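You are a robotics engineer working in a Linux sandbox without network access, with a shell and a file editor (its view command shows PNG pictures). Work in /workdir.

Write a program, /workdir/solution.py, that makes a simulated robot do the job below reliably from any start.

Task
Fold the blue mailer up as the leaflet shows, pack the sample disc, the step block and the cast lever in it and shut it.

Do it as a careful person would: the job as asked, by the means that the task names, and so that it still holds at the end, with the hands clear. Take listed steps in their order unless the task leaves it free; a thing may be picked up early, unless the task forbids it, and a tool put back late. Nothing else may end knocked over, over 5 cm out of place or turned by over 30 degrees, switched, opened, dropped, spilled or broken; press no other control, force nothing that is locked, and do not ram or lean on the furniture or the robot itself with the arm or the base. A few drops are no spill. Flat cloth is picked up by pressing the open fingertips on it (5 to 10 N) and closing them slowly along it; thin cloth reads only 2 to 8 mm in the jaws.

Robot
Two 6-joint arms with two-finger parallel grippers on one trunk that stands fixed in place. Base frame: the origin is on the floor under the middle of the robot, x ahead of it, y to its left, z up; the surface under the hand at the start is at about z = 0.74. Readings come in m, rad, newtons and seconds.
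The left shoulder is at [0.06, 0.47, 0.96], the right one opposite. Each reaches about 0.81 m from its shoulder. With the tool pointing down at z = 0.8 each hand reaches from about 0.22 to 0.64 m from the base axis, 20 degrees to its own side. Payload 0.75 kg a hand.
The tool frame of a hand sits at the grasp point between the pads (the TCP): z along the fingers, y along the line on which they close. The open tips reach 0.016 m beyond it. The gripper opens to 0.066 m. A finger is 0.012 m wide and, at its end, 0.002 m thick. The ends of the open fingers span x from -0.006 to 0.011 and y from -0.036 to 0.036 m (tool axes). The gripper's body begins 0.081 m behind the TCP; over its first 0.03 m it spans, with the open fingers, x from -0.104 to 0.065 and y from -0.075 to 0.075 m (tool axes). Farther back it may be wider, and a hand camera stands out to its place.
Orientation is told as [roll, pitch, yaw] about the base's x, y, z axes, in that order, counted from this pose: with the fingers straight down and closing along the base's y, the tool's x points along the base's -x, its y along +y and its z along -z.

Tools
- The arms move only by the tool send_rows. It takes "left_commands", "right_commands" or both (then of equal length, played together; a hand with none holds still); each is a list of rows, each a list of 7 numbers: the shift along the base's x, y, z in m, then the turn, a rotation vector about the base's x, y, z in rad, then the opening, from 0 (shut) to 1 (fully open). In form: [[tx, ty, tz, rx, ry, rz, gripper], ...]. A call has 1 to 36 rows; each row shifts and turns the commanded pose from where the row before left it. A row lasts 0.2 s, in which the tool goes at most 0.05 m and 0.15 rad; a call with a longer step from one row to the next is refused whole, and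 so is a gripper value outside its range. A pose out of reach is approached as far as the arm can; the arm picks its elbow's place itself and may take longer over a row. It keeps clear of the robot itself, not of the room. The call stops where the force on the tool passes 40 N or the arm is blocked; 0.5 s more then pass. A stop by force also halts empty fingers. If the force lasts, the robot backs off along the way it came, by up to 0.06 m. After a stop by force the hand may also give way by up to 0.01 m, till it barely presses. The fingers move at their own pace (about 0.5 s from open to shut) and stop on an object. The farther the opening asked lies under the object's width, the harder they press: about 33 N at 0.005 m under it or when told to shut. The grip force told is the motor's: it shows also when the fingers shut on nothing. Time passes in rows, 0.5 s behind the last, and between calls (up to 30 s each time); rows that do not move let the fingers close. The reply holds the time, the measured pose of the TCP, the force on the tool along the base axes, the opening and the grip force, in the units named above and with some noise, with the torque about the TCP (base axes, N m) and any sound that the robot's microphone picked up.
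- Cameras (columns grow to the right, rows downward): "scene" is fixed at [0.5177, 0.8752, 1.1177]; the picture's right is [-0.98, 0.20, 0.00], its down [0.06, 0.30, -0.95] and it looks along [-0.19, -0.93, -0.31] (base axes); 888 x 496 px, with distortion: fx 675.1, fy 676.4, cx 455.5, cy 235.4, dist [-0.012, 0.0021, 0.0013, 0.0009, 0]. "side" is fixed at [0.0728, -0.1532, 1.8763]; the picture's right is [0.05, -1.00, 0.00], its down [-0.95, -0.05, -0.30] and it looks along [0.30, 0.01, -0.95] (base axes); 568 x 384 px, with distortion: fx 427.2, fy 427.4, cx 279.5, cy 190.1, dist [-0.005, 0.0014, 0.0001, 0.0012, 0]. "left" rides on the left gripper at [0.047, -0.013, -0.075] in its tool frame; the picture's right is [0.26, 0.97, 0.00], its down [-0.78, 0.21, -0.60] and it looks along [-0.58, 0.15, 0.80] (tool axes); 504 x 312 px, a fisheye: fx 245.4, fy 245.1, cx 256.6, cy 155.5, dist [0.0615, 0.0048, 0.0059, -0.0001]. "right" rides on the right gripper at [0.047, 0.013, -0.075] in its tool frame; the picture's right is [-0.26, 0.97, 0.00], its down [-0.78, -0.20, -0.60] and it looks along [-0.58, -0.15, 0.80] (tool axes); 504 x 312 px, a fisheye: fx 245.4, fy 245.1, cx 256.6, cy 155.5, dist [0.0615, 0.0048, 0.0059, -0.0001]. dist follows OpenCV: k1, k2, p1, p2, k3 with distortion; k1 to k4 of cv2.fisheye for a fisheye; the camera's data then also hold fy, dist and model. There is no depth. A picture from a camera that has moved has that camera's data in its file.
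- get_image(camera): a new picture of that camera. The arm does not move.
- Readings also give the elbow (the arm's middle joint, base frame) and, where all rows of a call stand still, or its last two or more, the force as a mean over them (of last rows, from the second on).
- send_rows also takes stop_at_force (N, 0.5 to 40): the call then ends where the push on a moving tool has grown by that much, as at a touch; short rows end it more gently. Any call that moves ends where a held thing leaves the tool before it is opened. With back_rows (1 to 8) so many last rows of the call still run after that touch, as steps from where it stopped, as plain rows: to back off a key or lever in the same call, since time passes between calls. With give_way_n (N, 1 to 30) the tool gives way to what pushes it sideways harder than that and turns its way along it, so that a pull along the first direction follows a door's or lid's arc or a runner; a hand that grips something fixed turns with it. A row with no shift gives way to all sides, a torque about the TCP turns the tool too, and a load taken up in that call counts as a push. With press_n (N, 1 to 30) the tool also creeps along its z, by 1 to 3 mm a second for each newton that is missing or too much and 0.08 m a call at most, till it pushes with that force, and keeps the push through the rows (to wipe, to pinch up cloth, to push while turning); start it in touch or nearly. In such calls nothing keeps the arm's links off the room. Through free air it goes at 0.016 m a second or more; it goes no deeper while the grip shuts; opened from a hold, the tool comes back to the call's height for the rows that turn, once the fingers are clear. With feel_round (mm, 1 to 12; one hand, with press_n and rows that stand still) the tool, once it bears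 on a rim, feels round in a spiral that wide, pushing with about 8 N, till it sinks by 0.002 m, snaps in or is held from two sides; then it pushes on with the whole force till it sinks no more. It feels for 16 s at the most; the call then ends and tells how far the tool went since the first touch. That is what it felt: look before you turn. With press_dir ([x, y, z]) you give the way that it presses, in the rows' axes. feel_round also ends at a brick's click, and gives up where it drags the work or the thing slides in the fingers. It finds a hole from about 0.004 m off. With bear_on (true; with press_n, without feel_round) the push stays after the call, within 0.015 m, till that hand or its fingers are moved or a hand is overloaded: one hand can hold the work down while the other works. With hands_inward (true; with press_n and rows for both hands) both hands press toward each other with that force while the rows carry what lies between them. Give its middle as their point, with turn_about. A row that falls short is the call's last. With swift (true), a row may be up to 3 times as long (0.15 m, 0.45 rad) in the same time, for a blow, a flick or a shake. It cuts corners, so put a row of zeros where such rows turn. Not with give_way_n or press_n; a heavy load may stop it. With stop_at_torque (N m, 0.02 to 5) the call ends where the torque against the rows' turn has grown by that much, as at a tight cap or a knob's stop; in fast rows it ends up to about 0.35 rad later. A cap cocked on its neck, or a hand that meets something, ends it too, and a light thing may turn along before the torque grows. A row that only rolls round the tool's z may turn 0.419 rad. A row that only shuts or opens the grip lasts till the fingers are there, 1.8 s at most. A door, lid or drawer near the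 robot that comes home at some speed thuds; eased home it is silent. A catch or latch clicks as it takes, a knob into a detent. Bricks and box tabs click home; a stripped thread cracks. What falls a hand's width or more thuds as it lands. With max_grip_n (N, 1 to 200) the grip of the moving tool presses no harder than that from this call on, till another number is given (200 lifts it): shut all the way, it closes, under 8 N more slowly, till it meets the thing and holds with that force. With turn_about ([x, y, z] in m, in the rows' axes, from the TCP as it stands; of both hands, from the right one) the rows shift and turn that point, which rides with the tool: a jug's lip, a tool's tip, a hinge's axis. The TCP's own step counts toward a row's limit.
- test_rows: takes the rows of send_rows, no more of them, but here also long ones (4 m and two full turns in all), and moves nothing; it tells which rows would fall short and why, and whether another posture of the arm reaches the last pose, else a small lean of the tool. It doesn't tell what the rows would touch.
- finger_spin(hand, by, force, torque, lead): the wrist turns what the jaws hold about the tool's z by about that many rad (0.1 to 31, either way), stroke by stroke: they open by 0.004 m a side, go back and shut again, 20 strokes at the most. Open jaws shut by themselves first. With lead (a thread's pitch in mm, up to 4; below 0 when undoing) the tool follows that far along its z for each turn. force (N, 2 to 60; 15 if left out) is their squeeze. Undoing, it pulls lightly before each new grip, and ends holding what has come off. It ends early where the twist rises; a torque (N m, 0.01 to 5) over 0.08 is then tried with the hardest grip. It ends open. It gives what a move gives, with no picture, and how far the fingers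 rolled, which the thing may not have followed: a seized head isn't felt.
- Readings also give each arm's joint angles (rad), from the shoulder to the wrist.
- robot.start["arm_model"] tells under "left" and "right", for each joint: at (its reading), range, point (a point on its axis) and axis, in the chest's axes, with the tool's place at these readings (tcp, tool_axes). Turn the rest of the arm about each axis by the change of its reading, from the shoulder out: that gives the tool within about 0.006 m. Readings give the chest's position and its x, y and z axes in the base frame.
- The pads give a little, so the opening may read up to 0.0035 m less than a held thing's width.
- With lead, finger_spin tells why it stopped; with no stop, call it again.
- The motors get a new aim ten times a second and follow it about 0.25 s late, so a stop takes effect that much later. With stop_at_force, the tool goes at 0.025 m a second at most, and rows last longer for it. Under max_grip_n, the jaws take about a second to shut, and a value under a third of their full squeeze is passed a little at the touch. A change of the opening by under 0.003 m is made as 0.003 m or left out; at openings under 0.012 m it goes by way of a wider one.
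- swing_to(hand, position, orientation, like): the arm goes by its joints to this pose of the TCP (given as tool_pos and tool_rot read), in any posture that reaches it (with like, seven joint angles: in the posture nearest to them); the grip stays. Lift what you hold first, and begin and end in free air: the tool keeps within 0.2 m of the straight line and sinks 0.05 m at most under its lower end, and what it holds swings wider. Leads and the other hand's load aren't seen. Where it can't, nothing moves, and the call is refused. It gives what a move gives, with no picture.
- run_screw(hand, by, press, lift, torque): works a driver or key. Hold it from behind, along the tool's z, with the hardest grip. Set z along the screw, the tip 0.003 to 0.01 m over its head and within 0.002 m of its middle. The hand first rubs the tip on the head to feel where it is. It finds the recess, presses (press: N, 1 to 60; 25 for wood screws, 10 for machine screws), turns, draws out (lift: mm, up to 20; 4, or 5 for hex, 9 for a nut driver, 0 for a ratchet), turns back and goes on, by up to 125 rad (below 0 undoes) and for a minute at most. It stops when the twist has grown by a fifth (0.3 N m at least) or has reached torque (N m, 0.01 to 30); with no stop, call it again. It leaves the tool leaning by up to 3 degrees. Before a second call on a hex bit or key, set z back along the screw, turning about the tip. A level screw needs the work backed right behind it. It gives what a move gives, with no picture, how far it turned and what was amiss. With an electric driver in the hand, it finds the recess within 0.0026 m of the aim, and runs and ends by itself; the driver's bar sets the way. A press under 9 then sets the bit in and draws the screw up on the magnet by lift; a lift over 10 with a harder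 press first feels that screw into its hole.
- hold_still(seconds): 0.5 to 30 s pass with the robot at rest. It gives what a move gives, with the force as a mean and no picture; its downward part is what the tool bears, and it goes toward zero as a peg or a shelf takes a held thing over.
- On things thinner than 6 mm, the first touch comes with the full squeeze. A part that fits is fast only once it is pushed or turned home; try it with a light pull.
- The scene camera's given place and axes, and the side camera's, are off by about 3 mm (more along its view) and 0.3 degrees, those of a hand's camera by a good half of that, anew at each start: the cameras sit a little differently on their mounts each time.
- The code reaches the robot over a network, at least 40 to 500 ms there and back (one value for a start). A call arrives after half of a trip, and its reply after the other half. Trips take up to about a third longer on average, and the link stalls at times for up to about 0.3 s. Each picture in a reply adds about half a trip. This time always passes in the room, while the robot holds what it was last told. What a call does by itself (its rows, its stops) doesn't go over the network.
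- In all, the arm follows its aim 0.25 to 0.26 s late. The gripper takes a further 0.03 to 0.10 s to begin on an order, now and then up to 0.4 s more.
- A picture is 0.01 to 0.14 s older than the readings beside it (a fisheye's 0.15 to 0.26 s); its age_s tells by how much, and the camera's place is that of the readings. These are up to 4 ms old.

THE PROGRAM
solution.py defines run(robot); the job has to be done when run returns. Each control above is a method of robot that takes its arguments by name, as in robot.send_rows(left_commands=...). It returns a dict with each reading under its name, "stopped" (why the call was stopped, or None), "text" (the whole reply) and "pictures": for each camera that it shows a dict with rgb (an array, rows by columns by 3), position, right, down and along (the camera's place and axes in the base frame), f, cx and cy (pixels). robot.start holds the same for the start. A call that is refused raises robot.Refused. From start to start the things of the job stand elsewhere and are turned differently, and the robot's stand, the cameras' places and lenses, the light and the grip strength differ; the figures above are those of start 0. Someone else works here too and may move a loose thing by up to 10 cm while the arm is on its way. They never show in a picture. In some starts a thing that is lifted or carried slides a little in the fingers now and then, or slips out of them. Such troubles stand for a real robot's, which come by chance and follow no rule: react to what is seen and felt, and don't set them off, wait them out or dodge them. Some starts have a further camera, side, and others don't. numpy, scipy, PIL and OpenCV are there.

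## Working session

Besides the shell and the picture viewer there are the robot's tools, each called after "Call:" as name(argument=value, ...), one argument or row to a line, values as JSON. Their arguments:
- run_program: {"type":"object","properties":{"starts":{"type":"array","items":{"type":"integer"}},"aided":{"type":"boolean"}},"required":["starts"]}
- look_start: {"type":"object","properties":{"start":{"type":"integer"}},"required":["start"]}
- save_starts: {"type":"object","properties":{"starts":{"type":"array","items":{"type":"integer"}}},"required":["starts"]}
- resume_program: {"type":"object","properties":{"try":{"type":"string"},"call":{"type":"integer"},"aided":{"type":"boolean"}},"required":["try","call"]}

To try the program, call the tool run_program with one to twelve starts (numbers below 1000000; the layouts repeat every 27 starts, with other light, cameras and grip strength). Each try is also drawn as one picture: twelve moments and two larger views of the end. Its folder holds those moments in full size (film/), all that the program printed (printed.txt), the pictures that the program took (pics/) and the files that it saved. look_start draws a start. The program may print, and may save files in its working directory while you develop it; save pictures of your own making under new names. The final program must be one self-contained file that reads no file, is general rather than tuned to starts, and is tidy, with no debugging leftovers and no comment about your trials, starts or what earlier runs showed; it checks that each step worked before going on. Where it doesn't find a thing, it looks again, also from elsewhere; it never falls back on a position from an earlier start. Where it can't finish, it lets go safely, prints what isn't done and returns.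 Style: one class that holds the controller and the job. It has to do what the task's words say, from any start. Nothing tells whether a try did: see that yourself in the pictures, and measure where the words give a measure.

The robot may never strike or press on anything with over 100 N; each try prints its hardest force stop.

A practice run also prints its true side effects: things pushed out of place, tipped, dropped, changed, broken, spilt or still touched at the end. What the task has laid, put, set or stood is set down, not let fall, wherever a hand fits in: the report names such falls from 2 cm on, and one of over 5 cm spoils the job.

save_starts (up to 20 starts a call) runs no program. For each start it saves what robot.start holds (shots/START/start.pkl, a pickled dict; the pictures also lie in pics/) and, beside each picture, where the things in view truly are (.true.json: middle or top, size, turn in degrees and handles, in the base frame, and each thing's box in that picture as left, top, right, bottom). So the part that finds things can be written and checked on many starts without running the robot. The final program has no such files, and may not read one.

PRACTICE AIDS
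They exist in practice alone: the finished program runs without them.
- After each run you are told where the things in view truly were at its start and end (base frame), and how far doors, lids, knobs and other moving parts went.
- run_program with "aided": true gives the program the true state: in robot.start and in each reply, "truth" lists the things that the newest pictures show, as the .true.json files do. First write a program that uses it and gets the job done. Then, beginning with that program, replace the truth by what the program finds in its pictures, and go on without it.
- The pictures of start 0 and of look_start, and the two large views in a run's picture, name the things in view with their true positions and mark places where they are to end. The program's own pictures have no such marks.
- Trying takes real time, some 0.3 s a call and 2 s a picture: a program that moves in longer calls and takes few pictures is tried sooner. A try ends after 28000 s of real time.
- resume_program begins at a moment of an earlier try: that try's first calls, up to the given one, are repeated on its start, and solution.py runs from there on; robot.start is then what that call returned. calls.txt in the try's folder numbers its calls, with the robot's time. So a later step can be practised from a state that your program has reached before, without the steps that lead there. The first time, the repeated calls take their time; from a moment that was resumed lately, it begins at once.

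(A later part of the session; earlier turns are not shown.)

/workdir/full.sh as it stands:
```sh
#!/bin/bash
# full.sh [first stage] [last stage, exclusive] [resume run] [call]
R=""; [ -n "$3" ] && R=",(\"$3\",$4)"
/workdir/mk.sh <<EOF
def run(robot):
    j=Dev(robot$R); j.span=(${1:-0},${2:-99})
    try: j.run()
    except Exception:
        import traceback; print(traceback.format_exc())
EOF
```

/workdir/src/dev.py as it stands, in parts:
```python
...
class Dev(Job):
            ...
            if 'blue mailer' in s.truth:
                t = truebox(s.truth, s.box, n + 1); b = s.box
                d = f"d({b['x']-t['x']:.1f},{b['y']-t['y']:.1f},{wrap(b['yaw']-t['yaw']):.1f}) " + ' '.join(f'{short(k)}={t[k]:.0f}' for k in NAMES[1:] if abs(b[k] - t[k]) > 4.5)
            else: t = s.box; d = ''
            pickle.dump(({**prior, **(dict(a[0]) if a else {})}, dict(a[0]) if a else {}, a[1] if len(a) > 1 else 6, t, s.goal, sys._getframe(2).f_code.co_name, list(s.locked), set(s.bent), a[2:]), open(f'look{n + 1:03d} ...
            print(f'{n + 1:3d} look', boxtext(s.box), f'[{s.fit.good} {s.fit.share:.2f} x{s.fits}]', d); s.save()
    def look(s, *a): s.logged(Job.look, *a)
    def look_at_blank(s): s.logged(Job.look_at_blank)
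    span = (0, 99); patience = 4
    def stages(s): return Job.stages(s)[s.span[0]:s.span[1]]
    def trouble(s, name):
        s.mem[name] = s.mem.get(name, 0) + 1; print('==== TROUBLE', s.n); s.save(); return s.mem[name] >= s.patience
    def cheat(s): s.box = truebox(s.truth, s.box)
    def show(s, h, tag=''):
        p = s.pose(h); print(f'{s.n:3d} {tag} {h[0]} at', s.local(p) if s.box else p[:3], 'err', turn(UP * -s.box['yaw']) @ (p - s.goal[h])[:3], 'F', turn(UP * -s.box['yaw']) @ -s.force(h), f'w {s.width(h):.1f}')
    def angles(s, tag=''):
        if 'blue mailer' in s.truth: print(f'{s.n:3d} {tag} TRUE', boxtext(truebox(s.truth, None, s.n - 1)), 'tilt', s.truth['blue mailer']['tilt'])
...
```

```bash
cd /workdir && sed -n 1050,1581p solution.py
```

```text
        self.go("left", *[at(236, a, 0.5) for a in np.linspace(start, 88, 7)], at(140, 90), at(60, 92, 2), speed=120)
        self.settle("left", within=4, tries=2)
        self.box["back"] = 92.0
        self.set_wall("left", "back", 0, 164)
        self.go("left", self.room("left", 200, 0, 60, 180, 45, -90))
        self.go_home(*HANDS)
        self.box["front"] = 78.0
        self.look({"back": 96, "lid": -16, "left back ear": -40, "right back ear": -40,
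                   "left front ear": -28, "right front ear": -28}, 12)
        if self.box["back"] < 85:
            raise Trouble("the back wall does not stand")

    def fold_ear(self, hand, end):
        """Swing an ear well past square, so that it springs back to about square."""
        s, ear = SIDE[hand], f"{hand} {end} ear"

        def at(angle, force=0.0, shift=(0, 0, 0)):
            if end == "back":
                u, v, tilt = (np.interp(angle, (12, 70), ends) for ends in ((66.5, 85), (145, 136), (49, 55)))
                point, R = self.spot(ear, u, v * s, {ear: angle, "back": 90}, np.interp(angle, (-35, -5), (-10, -5)))
                toward = np.interp(angle, (-35, -5, 12, 45, 150), (-98, -122, -122, -92, -64))
                lean = (toward * s, tilt, (toward - 90) * s)
            else:
                point, R = self.spot(ear, -102, 136 * s, {ear: angle}, np.interp(angle, (0, 70), (-12, -5)))
                lean = (np.interp(angle, (40, 150), (-90, -115)) * s, np.interp(angle, (0, 100), (12, 24)), 90 * s)
            return self.room(hand, *point + shift, *lean, 0, R @ UP * force)

        start = min(self.box[ear], 0) - 8
        behind = np.array([18.0, 0.0, 3.0] if end == "back" else [-16.0, 4.0 * s, 0.0])
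        away = behind + ((8, 45 * s, 15) if end == "back" else (10, 15 * s, 45))
        self.go(hand, changed(at(start, 0, away + [0, 35 * s, 0]), UP * 70), at(start, 0, away), at(start, 0, behind))
        self.settle(hand)
        self.go(hand, *[at(a, 2) for a in np.linspace(start + 10, 152 if end == "back" else 148, 12)], speed=100)
        self.call("hold_still", seconds=8)
        self.go(hand, *[at(angle) for angle in (120, 90, 65)], at(65, 0, (0, 50 * s, 30)), at(65, 0, (0, 90 * s, 90)))
        self.go_home(hand)
        self.look({ear: 95})
        angle = ear_angle(self.box, ear, self.views)
        self.box[ear] = angle or scan_mailer({**self.box, ear: 0.0}, {ear: 10.0}, self.views)[ear]

    def square_back_wall(self, hand):
        """Nudge the back wall upright by the lid's wing, so that its ear lies level."""
        s = SIDE[hand]

        def at(back, lid, aside=0.0):
            point = self.spot(f"{hand} wing", 200, (122 + aside) * s, {"back": back, "lid": lid}, -6)[0]
            return self.room(hand, *point, -95 * s, 50, -90 * s)

        back, lid = self.box["back"] - 10, self.box["lid"]
        self.go(hand, at(back, lid, 100), at(back, lid))
        self.go(hand, at(94, lid + 4), speed=70, rest=2)
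        self.go(hand, at(back + 8, lid), at(back + 8, lid, 100))
        self.go_home(hand)
        self.look({"back": 91})

    def break_side(self, hand):
        """Get under the side panels and swing them up once, which breaks the outer wall's crease."""
        s, holder, outer = SIDE[hand], OTHER[hand], f"{hand} outer"

        def under(angle, out=0.0, force=0.0):
            angles = {outer: angle, f"{hand} top": 0, f"{hand} inner": 0}
            point, R = self.spot(f"{hand} inner", -8, (222 + out) * s, angles, -3)
            return self.spatula(hand, point, -90 * s, 180, R @ UP * force)

        self.go(hand, changed(under(0, 55), UP * 70), changed(under(0, 45), UP * 6))
        self.settle(hand)
        self.go(holder, self.on_grip(holder, 90, 20, roll=4.5 * s), speed=60)
        self.settle(holder)
        self.go(hand, under(0))
        self.settle(hand)
        self.go(holder, self.on_grip(holder), self.on_grip(holder, press=7), speed=60)
        self.go(hand, *[under(a, 0, 1.5) for a in np.linspace(8, 86, 8)], speed=120, rest=3)
        self.go(hand, *[under(a) for a in (70, 50, 30)], under(25, 50))
        self.release(hand)
        self.look({outer: 40})

    def roll_side(self, hand):
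        """Raise the outer wall, then fold the inner wall over the ears between the jaws until it clicks in."""
        s = SIDE[hand]

        def at(outer, roll, radius):
            angles = {f"{hand} outer": outer, f"{hand} top": min(roll, 90), f"{hand} inner": max(roll - 90, 0)}
            point, R = self.spot(f"{hand} inner", -14, (174.1 + radius) * s, angles, -2.0)
            across = 100.5 - s * point[1]
            tilt = np.interp(roll, (55, 90, 150), (55, 40, -5))
            opening = min(JAWS, across / cos(tilt)) if roll > 55 else JAWS if outer > 60 else max(point[2] - 25, 0)
            middle = point + min(opening, JAWS) / 2 * np.array([0, s * cos(tilt), -sin(tilt)])
            lean = np.array([10.0, -s * tilt])
            return self.room(hand, *middle, heading(lean), np.linalg.norm(lean), -5 * s * tilt / 55, min(opening, JAWS),
                             R @ UP * 2 * (roll < 60))

        creases = [f"{hand} {part}" for part in ("outer", "top", "inner")]
        start = np.clip(self.box[creases[0]] - 16, 12, 40)
        curled = sum(self.box[crease] for crease in creases) > 75
        if curled:
            self.go(hand, *[changed(at(90, 55, 42), turn(UP * self.box["yaw"]) @ [0, out * s, 0]) for out in (140, 70)])
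            self.settle(hand)
        else:
            self.go(hand, changed(at(start, 0, 130), UP * 30), at(start, 0, 110), at(start, 0, 50))
            self.settle(hand)
            self.go(hand, *[at(a, 0, r) for a, r in zip(np.linspace(start, 90, 6), np.linspace(50, 42, 6))], speed=100)
        self.box.update(zip(creases, (52.0, 38.0, 70.0)))  # where the wall springs back to unless its tabs take
        rolls = range(55 if curled else 10, 161, 15)
        self.go(hand, *[at(90, roll, np.interp(roll, (90, 160), (42, 66))) for roll in rolls], speed=60)
        self.heard = ""
        self.go(hand, at(90, 180, 61), changed(at(90, 180, 61), 0, 0), speed=20, rest=4)
        self.lock_side(hand)

    def lock_side(self, hand):
        """Stroke the rolled wall downward in a light grip, until its tabs click into the base."""
        for squeeze in (16, 11, 22, 16):
            if self.heard.count("click") >= 2:
                break
            self.rebase(hand, (0, 0, 0))
            self.go(hand, self.by(hand, 0, 14), rest=1)
            self.go(hand, self.by(hand, UP * (TABLE + 26 - self.goal[hand][2])), speed=60)
            self.go(hand, self.by(hand, 0, 0), rest=6, max_grip_n=squeeze)
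            self.rebase(hand, (0, 0, 0))
            self.go(hand, self.by(hand, 0, force=UP * -20), self.by(hand, UP * -6, force=UP * -24), speed=15, rest=5)
            self.go(hand, changed(self.pose(hand), UP * 3, 0), rest=1)
        self.go(hand, self.by(hand, 0, 30), rest=2, max_grip_n=200)
        if self.heard.count("click") < 2:
            raise Trouble(f"the {hand} side's tabs did not click in")
        self.box.update({f"{hand} {part}": angle for part, angle in LOCKED_SIDE.items()}, front=90.0, back=90.0)
        self.locked.append(hand)
        self.go(hand, self.by(hand, UP * 85), self.room(hand, -14, 170 * SIDE[hand], 115, 0, 10, 0, 30))

    def fold_side(self, hand):
        """Fold one side's ears in and roll its wall over them, while the other hand holds the box."""
        if hand in self.locked:
            return
        holder = OTHER[hand]
        self.bring(hand, 100)
        self.take(holder, *(holder, -14, (10, 0), 0) if self.locked else ("front", -63, (0, 22), 90))
        self.carry(holder, STATIONS[hand])
        self.go(holder, self.on_grip(holder, press=7))
        self.look()
        for end in ("front", "back"):
            ear = f"{hand} {end} ear"
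            self.until(lambda: self.box[ear] > 65, f"the {ear} is not in", self.fold_ear, hand, end)
        self.until(lambda: self.box["back"] > 86, "the back wall leans out", self.square_back_wall, hand)
        self.until(lambda: self.box[f"{hand} outer"] > 22, f"the {hand} side is not raised", self.break_side, hand)
        self.roll_side(hand)
        self.go_home(hand)
        self.leave(holder)
        self.go_home(holder)
        self.look()

    # ---------------------------------------------------------------------------- packing

    def over_base(self, points, margin):
        places = (points[..., :2] - [self.box["x"], self.box["y"]]) @ turn(UP * self.box["yaw"])[:2, :2]
        return (np.abs(places) < PANELS["base"].corners.max(0) + margin).all(-1)

    def find_parts(self):
        """Look over the table for the parts that are not packed, from more and more places until all are seen."""
        names, cams = [name for name in SLOTS if name not in self.packed], []

        def on_table(points):
            boxed = self.over_base(points, 10) & bool(self.locked)
            return ~boxed & (points[..., 0] > 180) & (np.abs(points[..., 1]) < 570)

        for views in (((0, -10), (0, -50)), ((-20, 10), (-15, -90)), ((10, 25), (10, -30))):
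            for lean, spin in views:
                poses = {hand: [hand_pose(300, 330 * s, 1000, lean, 0, spin * s, JAWS)] for hand, s in SIDE.items()}
                self.move(poses, rest=1)
                cams += [self.placed(self.picture(hand)) for hand in HANDS]
            found = search_parts(cams + [self.placed(self.picture("scene"))], names, on_table)
            missing = [name for name in names if found[name][0] < 0.6]
            if not missing:
                self.parts.update({name: found[name][1:] for name in names})
                return
        raise Trouble(f"the {missing[0]} is not to be seen on the table")

    def spy(self, hand, name):
        """Measure a part's place from close by; where it is gone, search the table and tell so."""
        others = [place[:2] for other, place in self.parts.items() if other != name]

        def near(points):
            distances = [np.linalg.norm(points[..., :2] - place, axis=-1) for place in [self.parts[name][:2]] + others]
            return (distances[0] < 110) & np.all(np.greater(distances[1:], 25), 0)

        score, *place = search_parts([self.placed(self.picture(hand))], [name], near)[name]
        if score > 0.65:
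            self.parts[name] = tuple(place)
        else:
            self.find_parts()
        return score > 0.65

    @staticmethod
    def over_part(hand, place, height, opening, aslant=0.0):
        """The jaws across a part at place (x, y, heading of its length)."""
        x, y, axis = place
        lean = turn(UP * axis)[:2, :2] @ [-8.0, aslant]
        return unwound(hand, hand_pose(x, y, TABLE + height, *lean, axis, opening))

    @staticmethod
    def grasp_place(hand, name, x, y, axis):
        """The place with the heading that keeps the gripper's bulky side over the middle of the table."""
        arm = heading((x, y) - shoulder_of(hand)[:2])
        return x, y, min(axis + np.arange(0, 360, 15 if name == "disc" else 180),
                         key=lambda a: abs(x + 106 * cos(a) - 400) + 20 * max(0, abs(wrap(a - arm)) - 155))

    def draw_near(self, hand, name):
        """Slide a part that lies too far off to be gripped nearer, under the fingertips."""
        x, y, _ = self.parts[name]
        shoulder = shoulder_of(hand)[:2]
        arm = heading((x, y) - shoulder)

        def at(x, y, height, opening=0.0, force=0.0):
            return hand_pose(x, y, TABLE + height, 38 * cos(arm), 38 * sin(arm), arm, opening, UP * -force)

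        self.go(hand, at(x - 55 * cos(arm), y - 55 * sin(arm), 90, JAWS), rest=1)
        if not self.spy(hand, name):
            return
        x, y, _ = self.parts[name]
        self.go(hand, at(x, y, 50), at(x, y, 25))
        self.settle(hand)
        self.land(hand)
        way = unit([460 - x, 370 * SIDE[hand] - y])
        goal = (x, y) + way * (np.linalg.norm((x, y) - shoulder) - 530)
        height = self.goal[hand][2] - TABLE
        self.go(hand, at(x, y, height, 0, 7), at(*goal, height, 0, 7), speed=70)
        self.go(hand, at(*goal, 60), at(*goal, 90, JAWS))
        self.restart(hand, JAWS)
        self.parts[name] = (*goal, self.parts[name][2])

    def pick(self, name):
        """Grip a part and lift it off the table; gives the hand that holds it."""
        for _ in range(8):
            seen = self.parts[name]
            hand = "left" if seen[1] > -40 else "right"
            place = self.grasp_place(hand, name, *seen)
            view = changed(self.over_part(hand, place, 90, JAWS), turn(UP * place[2]) @ [-15, 0, 0])
            if arm_span(hand, view) > 595:
                self.draw_near(hand, name)
                continue
            self.go(hand, view, rest=1)
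            if not self.spy(hand, name) or np.hypot(*np.subtract(self.parts[name], seen)[:2]) > 20:
                continue
            place = (*self.parts[name][:2], place[2] if name == "disc" else wrap(self.parts[name][2], place[2], 180))
            opening = JAWS if name == "disc" else 56.0
            self.go(hand, self.over_part(hand, place, 60, opening), self.over_part(hand, place, 28, opening))
            self.settle(hand)
            self.go(hand, self.over_part(hand, place, 3, opening), speed=80)
            self.go(hand, self.by(hand, 0, 0), rest=3)
            if abs(self.width(hand) - WIDTHS[name]) < 6:
                self.laden = hand
                del self.parts[name]
                self.go(hand, self.by(hand, UP * 29), speed=100)
                return hand
            self.go(hand, *[self.by(hand, 0, JAWS)] * 3, self.by(hand, UP * 87, JAWS))
        raise Trouble(f"the {name} could not be gripped")

    def set_down(self, hand):
        self.settle(hand)
        self.land(hand)
        self.laden = None
        self.go(hand, self.by(hand, 0, self.width(hand) + 9), rest=2)
        self.go(hand, self.by(hand, UP * 100))

    def park(self, name):
        """Put a part at the side of the table, clear of the folding."""
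        hand = self.pick(name)
        others = [place[:2] for other, place in self.parts.items() if other != name]
        x = max((430, 330, 530), key=lambda x: min(110, *(np.hypot(x - a, 440 * SIDE[hand] - b) for a, b in others)))
        place = (x, 440 * SIDE[hand], 0.0)
        self.go(hand, self.over_part(hand, place, 32, 0), self.over_part(hand, place, 14, 0), speed=150)
        self.set_down(hand)
        self.parts[name] = place

    def over_slot(self, hand, name, height, opening=0.0, aside=0.0):
        """The jaws over a part's place in the box, or beside the box."""
        x, y = SLOTS[name]
        place = (*self.room(hand, x - 20 * aside, y + aside * (210 * SIDE[hand] - y), 0)[:2], self.box["yaw"] + 180)
        return self.over_part(hand, place, height, opening, -4 * np.sign(y))

    def stow(self, name):
        """Take a part into the box; the hand turns while its body is well away from the lid."""
        hand = self.pick(name)
        s, (x, y) = SIDE[hand], self.goal[hand][:2]
        clear = self.box["y"] + 330 * s
        self.go(hand, self.by(hand, [0, s * max(0, s * (clear - y)), 0]),
                self.over_part(hand, (min(x, 330), clear, self.box["yaw"] + 180), 32, 0),
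                self.over_slot(hand, name, 32, 0, 1), speed=150)
        self.settle(hand)
        self.go(hand, self.over_slot(hand, name, 96, 0, 0.85), self.over_slot(hand, name, 96),
                self.over_slot(hand, name, 20), speed=150)
        self.set_down(hand)
        return hand

    def in_box(self, hand, name):
        """How well a picture from above shows the part in the box, from 0 to 1."""
        self.go(hand, self.over_slot(hand, name, 108, JAWS), rest=2)
        cam = self.placed(self.picture(hand))
        found = search_parts([cam], self.packed + [name], lambda points: self.over_base(points, -12))
        self.go(hand, self.over_slot(hand, name, 108, JAWS, 1.2))
        self.go_home(*HANDS)
        return found[name][0]

    def clear_table(self):
        self.find_parts()
        for name in sorted(SLOTS, key=lambda name: -abs(self.parts[name][1])):
            x, y, _ = self.parts[name]
            if abs(y) < 425 or x > 545:
                self.park(name)
                self.go_home(*HANDS)

    def pack(self, name):
        """Put a part in the box, and see that it lies there."""
        self.bring("lid", 20)
        if name not in self.parts:
            return self.trace(name)
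        before = self.room("left", 0, 0, 0)[:2]
        score = self.in_box(self.stow(name), name)
        self.look()
        if score > 0.55 and np.linalg.norm(self.room("left", 0, 0, 0)[:2] - before) < 15:
            self.packed.append(name)

    def trace(self, name):
        """Find out where a part has got to that was picked up: on the table or in the box."""
        try:
            self.find_parts()
        except Trouble:
            hand = "left" if SLOTS[name][1] >= 0 else "right"
            self.go(hand, self.over_slot(hand, name, 108, JAWS, 1.2))
            if self.in_box(hand, name) < 0.3:
                raise
            self.packed.append(name)

    def pack_parts(self):
        for name in SLOTS:
            self.until(lambda: name in self.packed, f"the {name} is not in the box", self.pack, name)

    # --------------------------------------------------------------------------- shutting

    def on_tuck(self, hand, lid, tuck, slant, flip, aside=0.0, opening=0.0):
        """The jaws astride the tuck flap, slanting in from the hand's own side."""
        s = SIDE[hand]
        point, R = self.spot("tuck", 275, (aside - 15) * s, {"lid": lid, "tuck": tuck})
        along, across = R @ [-cos(slant), -s * sin(slant), 0], R[:, 2] * s * flip
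        tool = turn(UP * self.box["yaw"]) @ np.c_[np.cross(across, along), across, along]
        return pose_of(hand, self.room(hand, *point)[:3], tool, opening)

    def take_tuck(self, hand, slant, flip):
        """Grip the tuck flap and stand the lid upright by it."""
        def at(lid, aside, opening):
            return self.on_tuck(hand, lid, -lid, slant, flip, aside, opening)

        lid = 0.9 * self.box["lid"]
        self.go(hand, at(lid, 190, JAWS), at(lid, 125, JAWS))
        self.settle(hand, within=5)
        self.go(hand, at(lid, 70, JAWS), at(-3, 0, JAWS))
        self.settle(hand)
        self.go(hand, at(-3, 0, 0), rest=2)
        self.box["lid"] = -3.0
        if not 0.8 < self.width(hand) < 6:
            raise Trouble("the tuck flap is not between the jaws")

    def fold_wing(self, hand, gap=12.0):
        """Fold a wing flat on the lid between the jaws, while the other hand holds the lid."""
        s, holder, wing = SIDE[hand], OTHER[hand], f"{hand} wing"

        def at(angle, force=0.0, shift=(0, 0, 0), behind=12.0):
            point, R = self.spot(wing, 203, 131 * s, {wing: angle}, np.interp(angle, (0, 70), (-10, -2)))
            rear = self.spot("lid", 203, 0)[0][0] + behind
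            opening = np.clip(rear - point[0], 0, JAWS)
            return self.room(hand, *point + shift + [opening / 2, 0, 0], np.interp(angle, (0, 70), (-102, -90)) * s, 68,
                             -90 * s, opening, R @ UP * force)

        if self.box[wing] > 80:
            return
        self.bring("lid", 35)
        self.take_tuck(holder, 30, 1)
        self.look({"lid": -8})
        start = min(self.box[wing], 0) - 8
        self.go(hand, at(start, 0, (25, 90 * s, 30)), at(start, 0, (15, 5 * s, 0)))
        self.settle(hand)
        self.go(hand, *[at(angle, 2) for angle in np.linspace(start + 10, 145, 10)], speed=100)
        self.go(hand, changed(at(168, 0, behind=2), 0, gap), rest=2)
        self.call("hold_still", seconds=3)
        self.go(hand, *[at(angle) for angle in (140, 110, 85)], at(85, 0, (0, 40 * s, 10)), at(85, 0, (0, 110 * s, 40)))
        self.go(holder, *[self.on_tuck(holder, -3, 3, 30, 1, aside, JAWS) for aside in (0, 0, 190)])
        self.go_home(*HANDS)
        self.look({wing: 98, "lid": -16}, 12)
        if self.box[wing] < 80:
            raise Trouble(f"the {wing} is not folded in")

    def behind_wall(self, out=0.0, aside=0.0):
        return self.room("left", 64 + out, 48 + aside, 45, -132, 65, -90, 0)

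    def back_up(self):
        """Put the left fingertips behind the box, so that it cannot slide away."""
        self.go("left", self.behind_wall(45, 140), self.behind_wall(20, 20))
        self.settle("left")
        self.go("left", self.behind_wall(), speed=60)
        self.look()

    def fold_tuck(self):
        """Crease the tuck flap by bending it far over in the jaws."""
        def at(tuck, aside=0.0, opening=0.0):
            return self.on_tuck("right", -3 - 22 * tuck / 115, tuck, 15, -1, aside, opening)

        self.take_tuck("right", 15, -1)
        self.go("right", *[at(tuck) for tuck in np.linspace(15, 115, 8)], speed=100)
        self.call("hold_still", seconds=3)
        self.go("right", at(90), at(65), at(65, 0, 50), at(65, 0, 50))
        self.go("right", self.by("right", -70 * attitude(self.goal["right"])[:, 2]))
        self.go("right", self.by("right", (0, -150, 0)))
        self.go_home("right")
        self.look({"lid": -14, "tuck": 61})

    def over_tuck(self, lid, tuck, lift=0.0, force=0.0):
        """The jaws astride the tuck flap's crease: the front fingertip on the flap, the rear one on the lid."""
        angles = {"lid": lid, "tuck": tuck}
        front = self.spot("tuck", np.interp(lid, (60, 75), (292, 279)), 20, angles, -HALF - lift)[0]
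        rear, R = self.spot("lid", 210, 20, angles, -HALF)
        pitch = max(lid + tuck / 2 - 90, np.interp(tuck, (70, 110), (-5, -25)))
        across = np.array([cos(pitch), 0, sin(pitch)])
        opening = np.interp(tuck, (85, 108), (JAWS, min(JAWS, (rear - front) @ R[:, 2] / (across @ R[:, 2]))))
        lean = (pitch, np.interp(lid, (-10, 50), (34, 10)))
        return self.room("right", *front + across * opening / 2, heading(lean), np.hypot(*lean), 90, opening,
                         force * (R[:, 2] - R[:, 0]))

    def on_lid(self, lid, force=0.0, lift=0.0):
        """The open jaws upright, the rear fingertip on the lid and the other in front of the box."""
        point, R = self.spot("lid", 208, 20, {"lid": lid}, -HALF - lift)
        return self.room("right", *point - [JAWS / 2, 0, 0], 90, 10, 90, JAWS, R[:, 2] * force)

    def tuck_inside(self):
        return self.box["tuck"] > 80 and self.spot("tuck", 313, 0)[0][2] < 70

    def reopen_lid(self):
        """Swing the lid back with the fingertips under the tuck flap."""
        def at(lid, aside=0.0):
            return self.room("right", *self.spot("tuck", 277, -66 - aside, {"lid": lid}, 22)[0], 90, 62, 90)

        lid = self.box["lid"]
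        self.go("right", changed(at(lid, 130), UP * 40), at(lid, 60))
        self.settle("right")
        self.go("right", *[at(angle) for angle in np.linspace(lid, -32, 10)], speed=100)
        self.call("hold_still", seconds=5)
        self.go("right", at(-15), at(15), at(15, 110))
        self.go_home("right")
        self.look({"lid": 20, "tuck": 55}, 14)
        self.back_up()

    def steer_tuck(self):
        """Lower the lid with the tuck flap bent in, until the flap is well inside the front wall."""
        lid, tuck = self.box["lid"], self.box["tuck"]
        above = self.over_tuck(lid, tuck, 40)
        aside = changed(above, turn(UP * self.box["yaw"]) @ [0, -170, 0])
        self.go("right", aside, above, self.over_tuck(lid, tuck, 18))
        self.settle("right")
        steps = ((10, 112), (22, 116), (35, 120), (48, 120), (58, 120), (67, 116), (74, 110))
        for a, b in [(lid, tuck), (lid + 8, max(tuck, 92))] + [step for step in steps if step[0] > lid + 12]:
            self.go("right", self.over_tuck(a, b, 0, 1.5), speed=80)
            if self.pose("right")[2] - self.goal["right"][2] > 14:
                raise Trouble("the tuck flap did not go in")
            if a == 48:
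                self.settle("right", within=3, tries=2)

    def lower_lid(self):
        if self.tuck_inside():
            self.go("right", changed(self.on_lid(55, 0, 50), (0, -150, 0)), self.on_lid(55, 0, 50))
            self.settle("right")
        else:
            self.steer_tuck()
        for a in (76, 84, 91):
            self.go("right", self.on_lid(a, 2), speed=80)
            if self.pose("right")[2] - self.goal["right"][2] > 16:
                raise Trouble("the lid does not go down")
        self.go("right", self.on_lid(91, 6))
        self.call("hold_still", seconds=10)
        self.go("right", self.on_lid(91, 0, 20), self.on_lid(91, 0, 90), speed=60)
        self.go("left", self.behind_wall(25, 20), self.behind_wall(45, 140))
        self.go_home(*HANDS)
        self.look({"lid": 90, "tuck": 88})

    def shut(self):
        """Crease the tuck flap and lower the lid with the right hand, while the left one backs the box."""
        if self.box["lid"] > 86:
            return
        self.back_up()
        self.until(lambda: self.box["lid"] < 25 or self.tuck_inside(), "the lid does not open again", self.reopen_lid)
        self.until(lambda: self.box["tuck"] > 38, "the tuck flap is not creased", self.fold_tuck)
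        self.lower_lid()
        if self.box["lid"] <= 86:
            raise Trouble("the lid is not shut")

    # ---------------------------------------------------------------------------- the job

    def stages(self):
        """For each stage: its name, the creases that it may leave at any angle, its method and its arguments."""
        ears = {end: [f"{hand} {end} ear" for hand in HANDS] for end in ("front", "back")}
        return [("finding the blank", [], self.survey),
                ("clearing the table", [], self.clear_table),
                ("raising the front wall", ["front", *ears["front"]], self.raise_front_wall),
                ("raising the back wall", ["back", "lid", *ears["back"]], self.raise_back_wall),
                *[(f"folding the {hand} side", [f"{hand} outer", f"{hand} top", f"{hand} inner"], self.fold_side, hand)
                  for hand in HANDS],
                ("packing the parts", [], self.pack_parts),
                *[(f"folding the {hand} wing", [f"{hand} wing", "lid"], self.fold_wing, hand)
                  for hand in ("right", "left")],
                ("shutting the lid", ["lid", "tuck"], self.shut)]

    def attempt(self, name, creases, method, *arguments):
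        """Do a stage; after a trouble let go, look at what has become of the mailer and take the stage up again."""
        for tries in range(8):
            try:
                if tries:
                    self.let_go()
                    if self.bent:
                        self.look_about(creases)
                method(*arguments)
                return True
            except (Trouble, self.robot.Refused) as trouble:
                print(f"{name}: {trouble}")
        return False

    def run(self):
        stages = self.stages()
        while stages and self.attempt(*stages[0]):
            stages.pop(0)
        if stages:
            with suppress(Trouble, self.robot.Refused):
                self.let_go()
            print("Not done: " + ", ".join(stage[0] for stage in stages))


def run(robot):
    Job(robot).run()
```

```bash
cd /workdir && sed -i 's/patience = 4/patience = 2/' src/dev.py && ./full.sh 0 3 && sed -n 160,200p src/50_fold.py
```

```text
        self.look({"front": 95, "left front ear": -38, "right front ear": -38})
        if self.box["front"] < 78:
            raise Trouble("the front wall does not stand")

    def pry_front_wall(self, press):
        """Crease the front wall up by the grip of one fingertip on its edge, while the left hand presses the base."""
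        crease, inward = self.spot("front", -61.5, 25)[0], turn(UP * self.box["yaw"])[:, 0]

        def at(share, beyond=0.0, thrust=0.0):
            point = self.spot("front", -130.7 - beyond, 25, {"front": 54 * share})[0]
            along = unit(crease - point)
            lift = (thrust > 0) * min(1.0, 0.3 + 3 * share) * 300 / np.linalg.norm(crease - point)
            force = thrust * along + lift * np.cross(along, PANELS["front"].axis)
            return self.lower_finger(self.room("right", *point, 0, 35 - 8 * share, -90, JAWS, force))

        self.go("right", changed(at(0, 6), UP * 70), changed(at(0, 6), UP * 5))
        self.settle("right")
        self.land("right")
        self.show("right", 'table')  #D
        way = unit(np.cross(UP, self.goal["right"][:3] - shoulder_of("right")))
        way *= np.sign(way @ inward)
        self.go("right", self.by("right", 0, force=UP * -7),
                self.by("right", way * 8 / (way @ inward), force=7 * (way - UP)), speed=25)
        self.show("right", 'slid')  #D
        self.rebase("right", 7 * (way - UP))
        slip, held = self.goal["right"][:3] - at(0)[:3], self.goal["left"]
        print('   slip', turn(UP * -self.box["yaw"]) @ slip)  #D
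        arc = [at(share, -1, 10) for share in np.linspace(0, 1, 12) ** 1.3]
        arc = [changed(pose, slip, force=pose[7:]) for pose in arc]
        self.go("left", changed(held, force=UP * -press - 5 * inward))
        self.go("right", self.by("right", 0, force=10 * inward - 5 * UP), *arc, speed=100)
        self.show("right", 'lift'); self.angles(); self.show("left")  #D
        self.go("left", held)
        self.go("right", changed(at(0.9, 25), slip), changed(at(0.3, 35), slip))
        self.release("right")
        self.look({"front": 12})

    def break_back_wall(self):
        """Tip the mailer by its front wall, get under a wing and swing the lid up, to crease the back wall."""
        def under_wing(angle, out=0.0, force=0.0):
            point, R = self.spot("right wing", 214 + 0.95 * out, -113 - 0.33 * out, {"back": angle, "lid": 0}, -3)
```

Call:
run_program(
  starts=[1000],
  aided=true,
)

```text
start 1000: the program ran to its end; ended at 500 s after 343 calls; force stops 0; side effects: none; picture: runs/100_start1000/film.png
truly, at the start (base frame, m): blue mailer middle [0.299, -0.071, 0.741], turned -57.0 degrees; sample disc middle [0.287, 0.283, 0.748], turned 29.0 degrees; blue mailer inside top [0.302, -0.069, 0.743], turned -57.0 degrees; step block middle [0.617, 0.078, 0.748], turned -27.0 degrees; cast lever middle [0.459, -0.33, 0.748], turned 64.0 degrees; blue mailer right wall top middle [0.393, -0.214, 0.741], turned to 0.0 degrees (shut 90.0, open 0.0); blue mailer right outer wall middle [0.372, -0.182, 0.741], turned to 0.0 degrees (shut 90.0, open 0.0); blue mailer right inner wall middle [0.413, -0.245, 0.741], turned to 0.0 degrees (shut 90.0, open 0.0); blue mailer right front ear middle [0.287, -0.226, 0.741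], turned to -0.0 degrees (shut 90.0, open 0.0); blue mailer right back ear middle [0.445, -0.121, 0.741], turned to 0.0 degrees (shut 90.0, open 0.0); blue mailer left back ear middle [0.31, 0.083, 0.741], turned to 0.0 degrees (shut 90.0, open 0.0); blue mailer left lid wing middle [0.396, 0.128, 0.741], turned to 0.0 degrees (shut 90.0, open 0.0); blue mailer front wall middle [0.219, -0.124, 0.741], turned to 0.0 degrees (shut 90.0, open 0.0); blue mailer left outer wall middle [0.226, 0.04, 0.741], turned to 0.0 degrees (shut 90.0, open 0.0); blue mailer left wall top middle [0.205, 0.071, 0.741], turned to 0.0 degrees (shut 90.0, open 0.0); blue mailer back wall middle [0.379, -0.018, 0.741], turned to -0.0 degrees (shut 90.0, open 0.0)
truly, at the end (base frame, m): blue mailer middle [0.378, 0.078, 0.742], turned -10.0 degrees; sample disc middle [0.428, 0.446, 0.748], turned 30.0 degrees; blue mailer inside top [0.379, 0.082, 0.743], turned -10.0 degrees; step block middle [0.326, 0.445, 0.748], turned -1.0 degrees; cast lever middle [0.434, -0.435, 0.748], turned 1.0 degrees; blue mailer left lid wing middle [0.3, 0.286, 0.742], turned to 0.2 degrees (shut 90.0, open 0.0); blue mailer tuck flap middle [0.426, 0.355, 0.742], turned to 0.0 degrees (shut 90.0, open 0.0); blue mailer lid middle [0.411, 0.266, 0.742], turned to 0.0 degrees (shut 90.0, open 0.0); blue mailer left back ear middle [0.274, 0.192, 0.742], turned to 0.1 degrees (shut 90.0, open 0.0); blue mailer back wall middle [0.395, 0.173, 0.741], turned to 0.0 degrees (shut 90.0, open 0.0); blue mailer right lid wing middle [0.522, 0.247, 0.742], turned to 0.3 degrees (shut 90.0, open 0.0); blue mailer left outer wall middle [0.247, 0.101, 0.742], turned to 0.0 degrees (shut 90.0, open 0.0); blue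 mailer left wall top middle [0.21, 0.107, 0.742], turned to -0.0 degrees (shut 90.0, open 0.0); blue mailer right back ear middle [0.515, 0.151, 0.742], turned to 0.3 degrees (shut 90.0, open 0.0); blue mailer left inner wall middle [0.173, 0.114, 0.742], turned to -0.0 degrees (shut 90.0, open 0.0); leaflet middle [0.665, -0.473, 0.873], turned -83.0 degrees
truly, parts that move: blue mailer right wall top turns from 90 (shut) to 0 (open) degrees: 0 at the start, 0 to 0.1 on the way, -0 at the end; blue mailer right outer wall turns from 90 (shut) to 0 (open) degrees: 0 at the start, 0 to 0.2 on the way, -0 at the end; blue mailer right inner wall turns from 90 (shut) to 0 (open) degrees: 0 at the start, 0 to 0 on the way, 0 at the end; blue mailer right front ear turns from 90 (shut) to 0 (open) degrees: -0 at the start, -0 to 0.3 on the way, 0.3 at the end; blue mailer right back ear turns from 90 (shut) to 0 (open) degrees: 0 at the start, 0 to 0.3 on the way, 0.3 at the end; blue mailer left back ear turns from 90 (shut) to 0 (open) degrees: 0 at the start, 0 to 0.1 on the way, 0.1 at the end; blue mailer left lid wing turns from 90 (shut) to 0 (open) degrees: 0 at the start, 0 to 0.2 on the way, 0.2 at the end; blue mailer front wall turns from 90 (shut) to 0 (open) degrees: 0 at the start, 0 to 0.1 on the way, 0.1 at the end
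```

```bash
cd /workdir && tail -60 runs/100_start1000/log.txt | cut -c1-200; echo; for r in runs/098_* runs/092_*; do echo $r; grep -E "bears|table r|slid r|slip|lift r" $r/log.txt | head -6 | cut -c1-160; done
```

```text
294  TRUE (379,53,84.0)  tilt 0
294  l at [ 9.6 33.2  3.4] err [-7.8  5.9  0.1] F [ -1.8  -1.8 -10.8] w 0.0
   # 295 ['head pan, tilt: [-0.37, 1.194]']
   # 296 ['head pan, tilt: [-0.37, 1.194]']
   # 297 ['head pan, tilt: [-0.37, 1.194]']
   # 298 ['head pan, tilt: [-0.37, 1.194]']
   # 299 ['head pan, tilt: [-0.37, 1.194]']
300 look (378,50,83.8)  [417 0.95 x1] d(-0.6,-3.1,-0.2) 
   # 303 ['head pan, tilt: [-0.37, 1.194]']
   # 304 ['head pan, tilt: [-0.37, 1.194]']
   # 305 ['head pan, tilt: [-0.37, 1.194]']
   # 306 ['head pan, tilt: [-0.37, 1.194]']
   # 307 ['head pan, tilt: [-0.37, 1.194]']
   # 308 ['head pan, tilt: [-0.37, 1.194]']
308 table r at [-110.6   23.4   18.9] err [0. 0. 0.] F [ 13.5  -7.6 -18.6] w 66.0
   # 309 ['head pan, tilt: [-0.37, 1.194]']
309 slid r at [-96.2  49.4  19.4] err [ 6.4 11.2  0.5] F [ 3.1  3.  -2.3] w 66.0
   slip [ 6.7 24.4 -1.5]
   # 310 ['head pan, tilt: [-0.37, 1.194]']
   # 311 ['head pan, tilt: [-0.37, 1.194]']
311 lift r at [-54.2  45.2  77.9] err [10.4 -4.3  7.4] F [ 2.4 -1.4 -0.9] w 66.0
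311  TRUE (379,61,83.0)  tilt 0
311  l at [ 2.3 31.8  3.4] err [-6.6  5.1 -0. ] F [ -0.8  -0.7 -12.4] w 0.0
   # 312 ['head pan, tilt: [-0.37, 1.194]']
   # 313 ['head pan, tilt: [-0.37, 1.194]']
   # 314 ['head pan, tilt: [-0.37, 1.194]']
   # 315 ['head pan, tilt: [-0.37, 1.194]']
   # 316 ['head pan, tilt: [-0.37, 1.194]']
317 look (379,58,82.4)  [419 0.95 x1] d(0.2,-3.3,-0.6) 
   # 320 ['head pan, tilt: [-0.37, 1.194]']
   # 321 ['head pan, tilt: [-0.37, 1.194]']
   # 322 ['head pan, tilt: [-0.37, 1.194]']
   # 323 ['head pan, tilt: [-0.37, 1.194]']
   # 324 ['head pan, tilt: [-0.37, 1.194]']
   # 325 ['head pan, tilt: [-0.37, 1.194]']
   # 326 ['head pan, tilt: [-0.37, 1.194]']
326 table r at [-109.1   24.8   19.3] err [0. 0. 0.] F [ 7.  -3.7 -9.1] w 66.0
   # 327 ['head pan, tilt: [-0.37, 1.194]']
327 slid r at [-93.2  57.3  19.6] err [ 7.9 16.1  0.3] F [ 3.   1.2 -2.8] w 66.0
   slip [ 9.6 32.3 -1.3]
   # 328 ['head pan, tilt: [-0.37, 1.194]']
   # 329 ['head pan, tilt: [-0.37, 1.194]']
329 lift r at [-53.1  47.5  78.6] err [ 8.5 -9.8  7.8] F [ 3.1 -0.7 -1.4] w 66.0
329  TRUE (380,69,81.0)  tilt 0
329  l at [-1.9 27.2  3.2] err [-2.2  0.5 -0.1] F [ -2.6  -1.1 -16.9] w 0.0
   # 330 ['head pan, tilt: [-0.37, 1.194]']
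   # 331 ['head pan, tilt: [-0.37, 1.194]']
   # 332 ['head pan, tilt: [-0.37, 1.194]']
   # 333 ['head pan, tilt: [-0.37, 1.194]']
   # 334 ['head pan, tilt: [-0.37, 1.194]']
335 look (380,66,80.8)  [414 0.94 x1] d(0.4,-3.4,-0.2) 
raising the front wall: the front wall could not be lifted
==== TROUBLE 337
   # 338 ['head pan, tilt: [-0.37, 1.194]']
   # 339 ['head pan, tilt: [-0.37, 1.194]']
   # 340 ['head pan, tilt: [-0.37, 1.194]']
   # 341 ['head pan, tilt: [-0.37, 1.194]']
   # 342 ['head pan, tilt: [-0.37, 1.194]']
   # 343 ['head pan, tilt: [-0.37, 1.194]']
Not done: raising the front wall

runs/098_start1017
175 table r at [-109.6   24.    19.3] err [0. 0. 0.] F [  8.   -4.1 -11.2] w 65.6
176 slid r at [-103.2   37.3   19.7] err [-1.6 -1.   0.4] F [ 8.2  4.4 -5.5] w 66.0
   slip [-0.4 12.3 -1.2]
212 table r at [-110.5   25.1   19.1] err [0. 0. 0.] F [  9.8  -4.9 -12.7] w 65.6
213 slid r at [-103.3   33.1   19.5] err [-0.8 -6.3  0.5] F [ 6.8  6.9 -3.3] w 66.0
   slip [-0.4  8.1 -1.4]
runs/098_start1020
175 table r at [-108.8   22.3   21.1] err [0. 0. 0.] F [  9.6  -4.7 -13.4] w 66.0
176 slid r at [-102.6   38.3   20.7] err [-1.8  0.5 -0.3] F [ 8.6  4.2 -2.8] w 66.0
   slip [ 0.2 13.3 -0.2]
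178 lift r at [-51.1  43.2  81.1] err [20.   4.8  9.3] F [ 2.6 -0.9  0.2] w 66.0
runs/098_start1021
163 table r at [-108.5   23.2   20.7] err [0. 0. 0.] F [ 10.9  -5.8 -13.4] w 66.0
164 slid r at [-104.    30.9   20.8] err [-3.4 -8.7  0.1] F [11.   6.4 -6. ] w 66.0
   slip [-1.1  5.9 -0.1]
166 lift r at [-51.2  45.1  81.3] err [21.2 14.2  9.4] F [ 2.6 -1.3 -0.2] w 66.0
runs/098_start2012
163 table r at [-108.5   23.6   20.4] err [0. 0. 0.] F [ 7.  -3.3 -7. ] w 65.9
164 slid r at [-101.3   42.9   20.4] err [-0.8  1.5  0.1] F [10.8  3.  -8.6] w 65.9
   slip [ 1.5 17.9 -0.5]
166 lift r at [-55.7  49.7  77.3] err [14.   6.9  5.7] F [ 2.9 -2.1 -0.7] w 65.9
runs/098_start2022
175 table r at [-108.    22.4   20.2] err [0. 0. 0.] F [ 10.9  -4.8 -15.6] w 66.0
176 slid r at [-99.8  41.8  20. ] err [ 0.3  2.4 -0.2] F [12.2  2.  -9.4] w 66.0
   slip [ 3.1 16.8 -0.9]
178 lift r at [-51.8  44.2  78.5] err [16.5  2.4  7.4] F [ 2.1 -0.6 -0.8] w 65.9
runs/098_start2026
185 table r at [-106.1   21.8   20.7] err [0. 0. 0.] F [ 13.2  -7.9 -14.8] w 66.1
186 slid r at [-100.6   34.6   20.7] err [-2.6 -3.  -0.1] F [10.7  4.3 -6.1] w 66.1
   slip [ 2.2  9.6 -0.2]
188 lift r at [-50.1  45.9  81.1] err [19.  11.3  9.3] F [ 2.6 -1.7 -0.5] w 66.1
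runs/092_start122
160 table r at [-108.7   23.5   20. ] err [0. 0. 0.] F [ 6.1 -3.7 -8.1] w 65.6
161 slid r at [-102.1   42.1   20.2] err [-1.4  0.8  0.2] F [ 8.6  6.  -6.2] w 66.0
   slip [ 0.7 17.1 -0.7] [ 1.8 10.7 -0.7]
163 lift r at [-55.1  48.5  78.9] err [15.4  6.4  7.6] F [ 3.3 -2.   0.2] w 65.6
runs/092_start150
140 table r at [-108.9   24.5   19.1] err [0. 0. 0.] F [  7.   -3.9 -10.7] w 66.0
141 slid r at [-100.3   42.7   19.4] err [0.6 2.4 0.2] F [ 7.2  3.7 -4.7] w 66.0
   slip [ 2.6 17.7 -1.5] [ 1.4 10.8 -0.7]
143 lift r at [-53.8  47.7  78.6] err [14.9  5.   8.1] F [ 2.8 -1.6 -0.4] w 66.0
159 table r at [-108.1   24.6   19.2] err [0. 0. 0.] F [ 10.2  -4.1 -12.7] w 66.0
160 slid r at [-95.6  47.5  19.7] err [4.5 6.9 0.4] F [ 7.   2.2 -3.5] w 66.0
runs/092_start178
208 table r at [-105.9   22.9   20.3] err [0. 0. 0.] F [ 2.8 -1.6 -4.2] w 66.0
209 slid r at [-104.3   28.4   20.4] err [-6.5 -9.   0.1] F [  9.6   5.7 -11.8] w 66.0
   slip [-1.5  3.4 -0.5] [ 1.1 10.8 -0.7]
243 table r at [-108.5   25.7   20.1] err [0. 0. 0.] F [  9.3  -4.9 -11.3] w 66.0
244 slid r at [-94.2  51.9  20.4] err [ 6.4 11.2  0.2] F [0.1 3.1 2.7] w 66.0
   slip [ 8.7 26.9 -0.5] [ 1.2 10.8 -0.7]
runs/092_start38
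176 table r at [-109.6   23.3   19.2] err [0. 0. 0.] F [ 4.2 -0.6 -5.6] w 66.1
177 slid r at [-100.9   44.9   19.2] err [ 0.6  6.8 -0.1] F [ 7.1  2.  -9.7] w 66.1
   slip [ 1.9 19.9 -1.7] [ 1.2 10.8 -0.7]
179 lift r at [-67.1  36.3  72.1] err [ 2.2 -8.6  1.8] F [ 9.3 -0.2 -4.1] w 66.1
runs/092_start66
159 table r at [-109.7   25.1   20.2] err [0. 0. 0.] F [ 7.2 -4.  -8.4] w 65.8
160 slid r at [-100.4   42.1   20.6] err [1.3 0.7 0.3] F [ 9.1  4.1 -7.7] w 66.0
   slip [ 2.4 17.1 -0.3] [ 1.5 10.8 -0.7]
162 lift r at [-54.7  49.4  77.2] err [14.1  7.2  5.5] F [ 3.  -0.9 -0.9] w 65.8
178 table r at [-106.8   22.    20.4] err [0. 0. 0.] F [ 2.3 -1.8 -7.4] w 65.5
runs/092_start94
185 table r at [-108.5   24.6   20.3] err [0. 0. 0.] F [ 5.6 -3.2 -8.8] w 66.0
186 slid r at [-101.9   45.1   20.2] err [-1.5  5.3 -0.2] F [ 8.   4.3 -4.9] w 66.0
   slip [ 0.9 20.1 -0.7] [ 1.3 10.8 -0.7]
188 lift r at [-56.6  48.4  76.2] err [13.7  3.4  4.9] F [ 2.9 -2.  -0.2] w 66.0
```

```bash
cd /workdir && grep -v "head pan" runs/100_start1000/log.txt | sed -n 1,200p | cut -c1-170 | tail -62; ls runs/100_start1000 | tail -20
```

```text
159  l at [191.4 210.2   3.6] err [ 0.3 -0.8  2.6] F [ 0.3  6.  -9.9] w 0.0
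159  r at [119.6  -9.3   1.8] err [-1.9 -5.9  0.8] F [ 5.6  3.3 -8.1] w 0.0
164 look (330,75,58.7)  [669 0.95 x1] d(-1.4,-3.9,-0.3) 
172  l at [105.6  -8.4   3.7] err [-3.2  0.9  2.7] F [-2.4 -3.  -9.2] w 0.0
172  r at [ -55.  -173.4    1.5] err [-5.9 -3.2  0.5] F [ 6.8 -3.9 -8.9] w 0.0
177 look (367,41,80.3)  [689 0.96 x1] d(-0.3,-3.9,-0.7) 
188 bears l at [19.8 26.8  3.4] err [-0.1 -0.1  0. ] F [ -3.6  -4.2 -14. ] w 0.0
189 look (368,41,80.5)  [423 0.96 x1] d(-0.3,-3.4,-0.5) 
199 table r at [-107.2   23.1   19.6] err [0. 0. 0.] F [ 7.8 -4.1 -9.1] w 66.0
200 slid r at [-94.3  59.4  19.9] err [ 5.  18.   0.2] F [ 2.8  2.1 -3.2] w 66.0
   slip [ 8.6 34.4 -1. ]
202 lift r at [-54.3  47.2  77.2] err [  8.4 -12.2   6.2] F [ 2.5 -0.1  0. ] w 66.0
202  TRUE (369,52,79.0)  tilt 0
202  l at [10.  34.2  3.5] err [-10.3   6.3   0.1] F [-1.4 -1.4 -7.7] w 0.0
208 look (369,49,78.3)  [417 0.96 x1] d(-0.4,-3.4,-0.7) 
216 table r at [-110.2   22.4   19.4] err [0. 0. 0.] F [ 15.9  -5.9 -18.5] w 66.0
217 slid r at [-94.7  63.6  19.5] err [ 7.5 20.1  0.1] F [ 1.2  0.9 -1.8] w 66.0
   slip [ 8.1 38.6 -1.4]
219 lift r at [-53.4  47.2  81.5] err [  9.7 -16.4  10.9] F [ 2.5 -0.7 -1.1] w 66.0
219  TRUE (370,59,77.0)  tilt 0
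219  l at [ 0.8 33.6  3.6] err [-10.5   5.7   0.2] F [  0.5   1.5 -10. ] w 0.0
225 look (369,55,76.3)  [417 0.97 x1] d(-0.5,-3.6,-0.7) 
233 table r at [-111.2   24.9   19.3] err [0. 0. 0.] F [ 11.8  -4.1 -14. ] w 66.0
234 slid r at [-98.4  59.7  19.4] err [4.8 9.9 0.1] F [ 5.6  2.2 -4. ] w 66.0
   slip [ 4.4 34.7 -1.5]
236 lift r at [-54.3  51.1  81. ] err [12.6 -8.6 10.5] F [ 3.6 -0.8 -0.5] w 66.0
236  TRUE (372,63,75.0)  tilt 0
236  l at [-7.5 32.8  3.4] err [-11.    5.3  -0. ] F [ -0.7  -1.1 -14.5] w 0.0
242 look (372,60,74.9)  [411 0.96 x1] d(-0.4,-3.0,-0.1) 
raising the front wall: the front wall could not be lifted
==== TROUBLE 244
252 look (371,67,74.3) RFE=-2 [677 0.96 x1] d(-0.9,-4.8,0.3) 
258 look (371,67,74.3)  [680 0.95 x1] d(-0.8,-4.7,0.3) 
266  l at [101.  -12.    3.6] err [ 0.9 -0.1  2.6] F [-4.3  3.8 -8.6] w 0.0
266  r at [-114.3  -99.9    1.9] err [-4.7 -5.2  0.9] F [ 3.1 -4.7 -9. ] w 0.0
271 look (378,42,85.0)  [706 0.95 x1] d(-0.4,-4.3,-0.0) 
282 bears l at [17.6 26.5  3.4] err [-0.  0.  0.] F [ -0.7  -2.2 -15. ] w 0.0
283 look (378,42,85.1)  [429 0.95 x1] d(-0.5,-3.0,0.1) 
291 table r at [-109.6   23.9   19.5] err [0. 0. 0.] F [  6.4  -3.8 -10. ] w 66.0
292 slid r at [-95.1  50.4  19.5] err [ 6.5 12.8  0. ] F [ 3.5  2.6 -2.2] w 66.0
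   slip [ 7.8 25.4 -1.4]
294 lift r at [-53.1  46.7  76.9] err [10.4 -3.6  6.3] F [ 3.3 -1.9  0.1] w 66.0
294  TRUE (379,53,84.0)  tilt 0
294  l at [ 9.6 33.2  3.4] err [-7.8  5.9  0.1] F [ -1.8  -1.8 -10.8] w 0.0
300 look (378,50,83.8)  [417 0.95 x1] d(-0.6,-3.1,-0.2) 
308 table r at [-110.6   23.4   18.9] err [0. 0. 0.] F [ 13.5  -7.6 -18.6] w 66.0
309 slid r at [-96.2  49.4  19.4] err [ 6.4 11.2  0.5] F [ 3.1  3.  -2.3] w 66.0
   slip [ 6.7 24.4 -1.5]
311 lift r at [-54.2  45.2  77.9] err [10.4 -4.3  7.4] F [ 2.4 -1.4 -0.9] w 66.0
311  TRUE (379,61,83.0)  tilt 0
311  l at [ 2.3 31.8  3.4] err [-6.6  5.1 -0. ] F [ -0.8  -0.7 -12.4] w 0.0
317 look (379,58,82.4)  [419 0.95 x1] d(0.2,-3.3,-0.6) 
326 table r at [-109.1   24.8   19.3] err [0. 0. 0.] F [ 7.  -3.7 -9.1] w 66.0
327 slid r at [-93.2  57.3  19.6] err [ 7.9 16.1  0.3] F [ 3.   1.2 -2.8] w 66.0
   slip [ 9.6 32.3 -1.3]
329 lift r at [-53.1  47.5  78.6] err [ 8.5 -9.8  7.8] F [ 3.1 -0.7 -1.4] w 66.0
329  TRUE (380,69,81.0)  tilt 0
329  l at [-1.9 27.2  3.2] err [-2.2  0.5 -0.1] F [ -2.6  -1.1 -16.9] w 0.0
335 look (380,66,80.8)  [414 0.94 x1] d(0.4,-3.4,-0.2) 
raising the front wall: the front wall could not be lifted
==== TROUBLE 337
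Not done: raising the front wall
p301_right.pkl
p301_right.png
p302_scene.pkl
p302_scene.png
p317_left.pkl
p317_left.png
p318_right.pkl
p318_right.png
p319_scene.pkl
p319_scene.png
p335_left.pkl
p335_left.png
p336_right.pkl
p336_right.png
p337_scene.pkl
p337_scene.png
pics
printed.txt
solution.py
state.pkl
```

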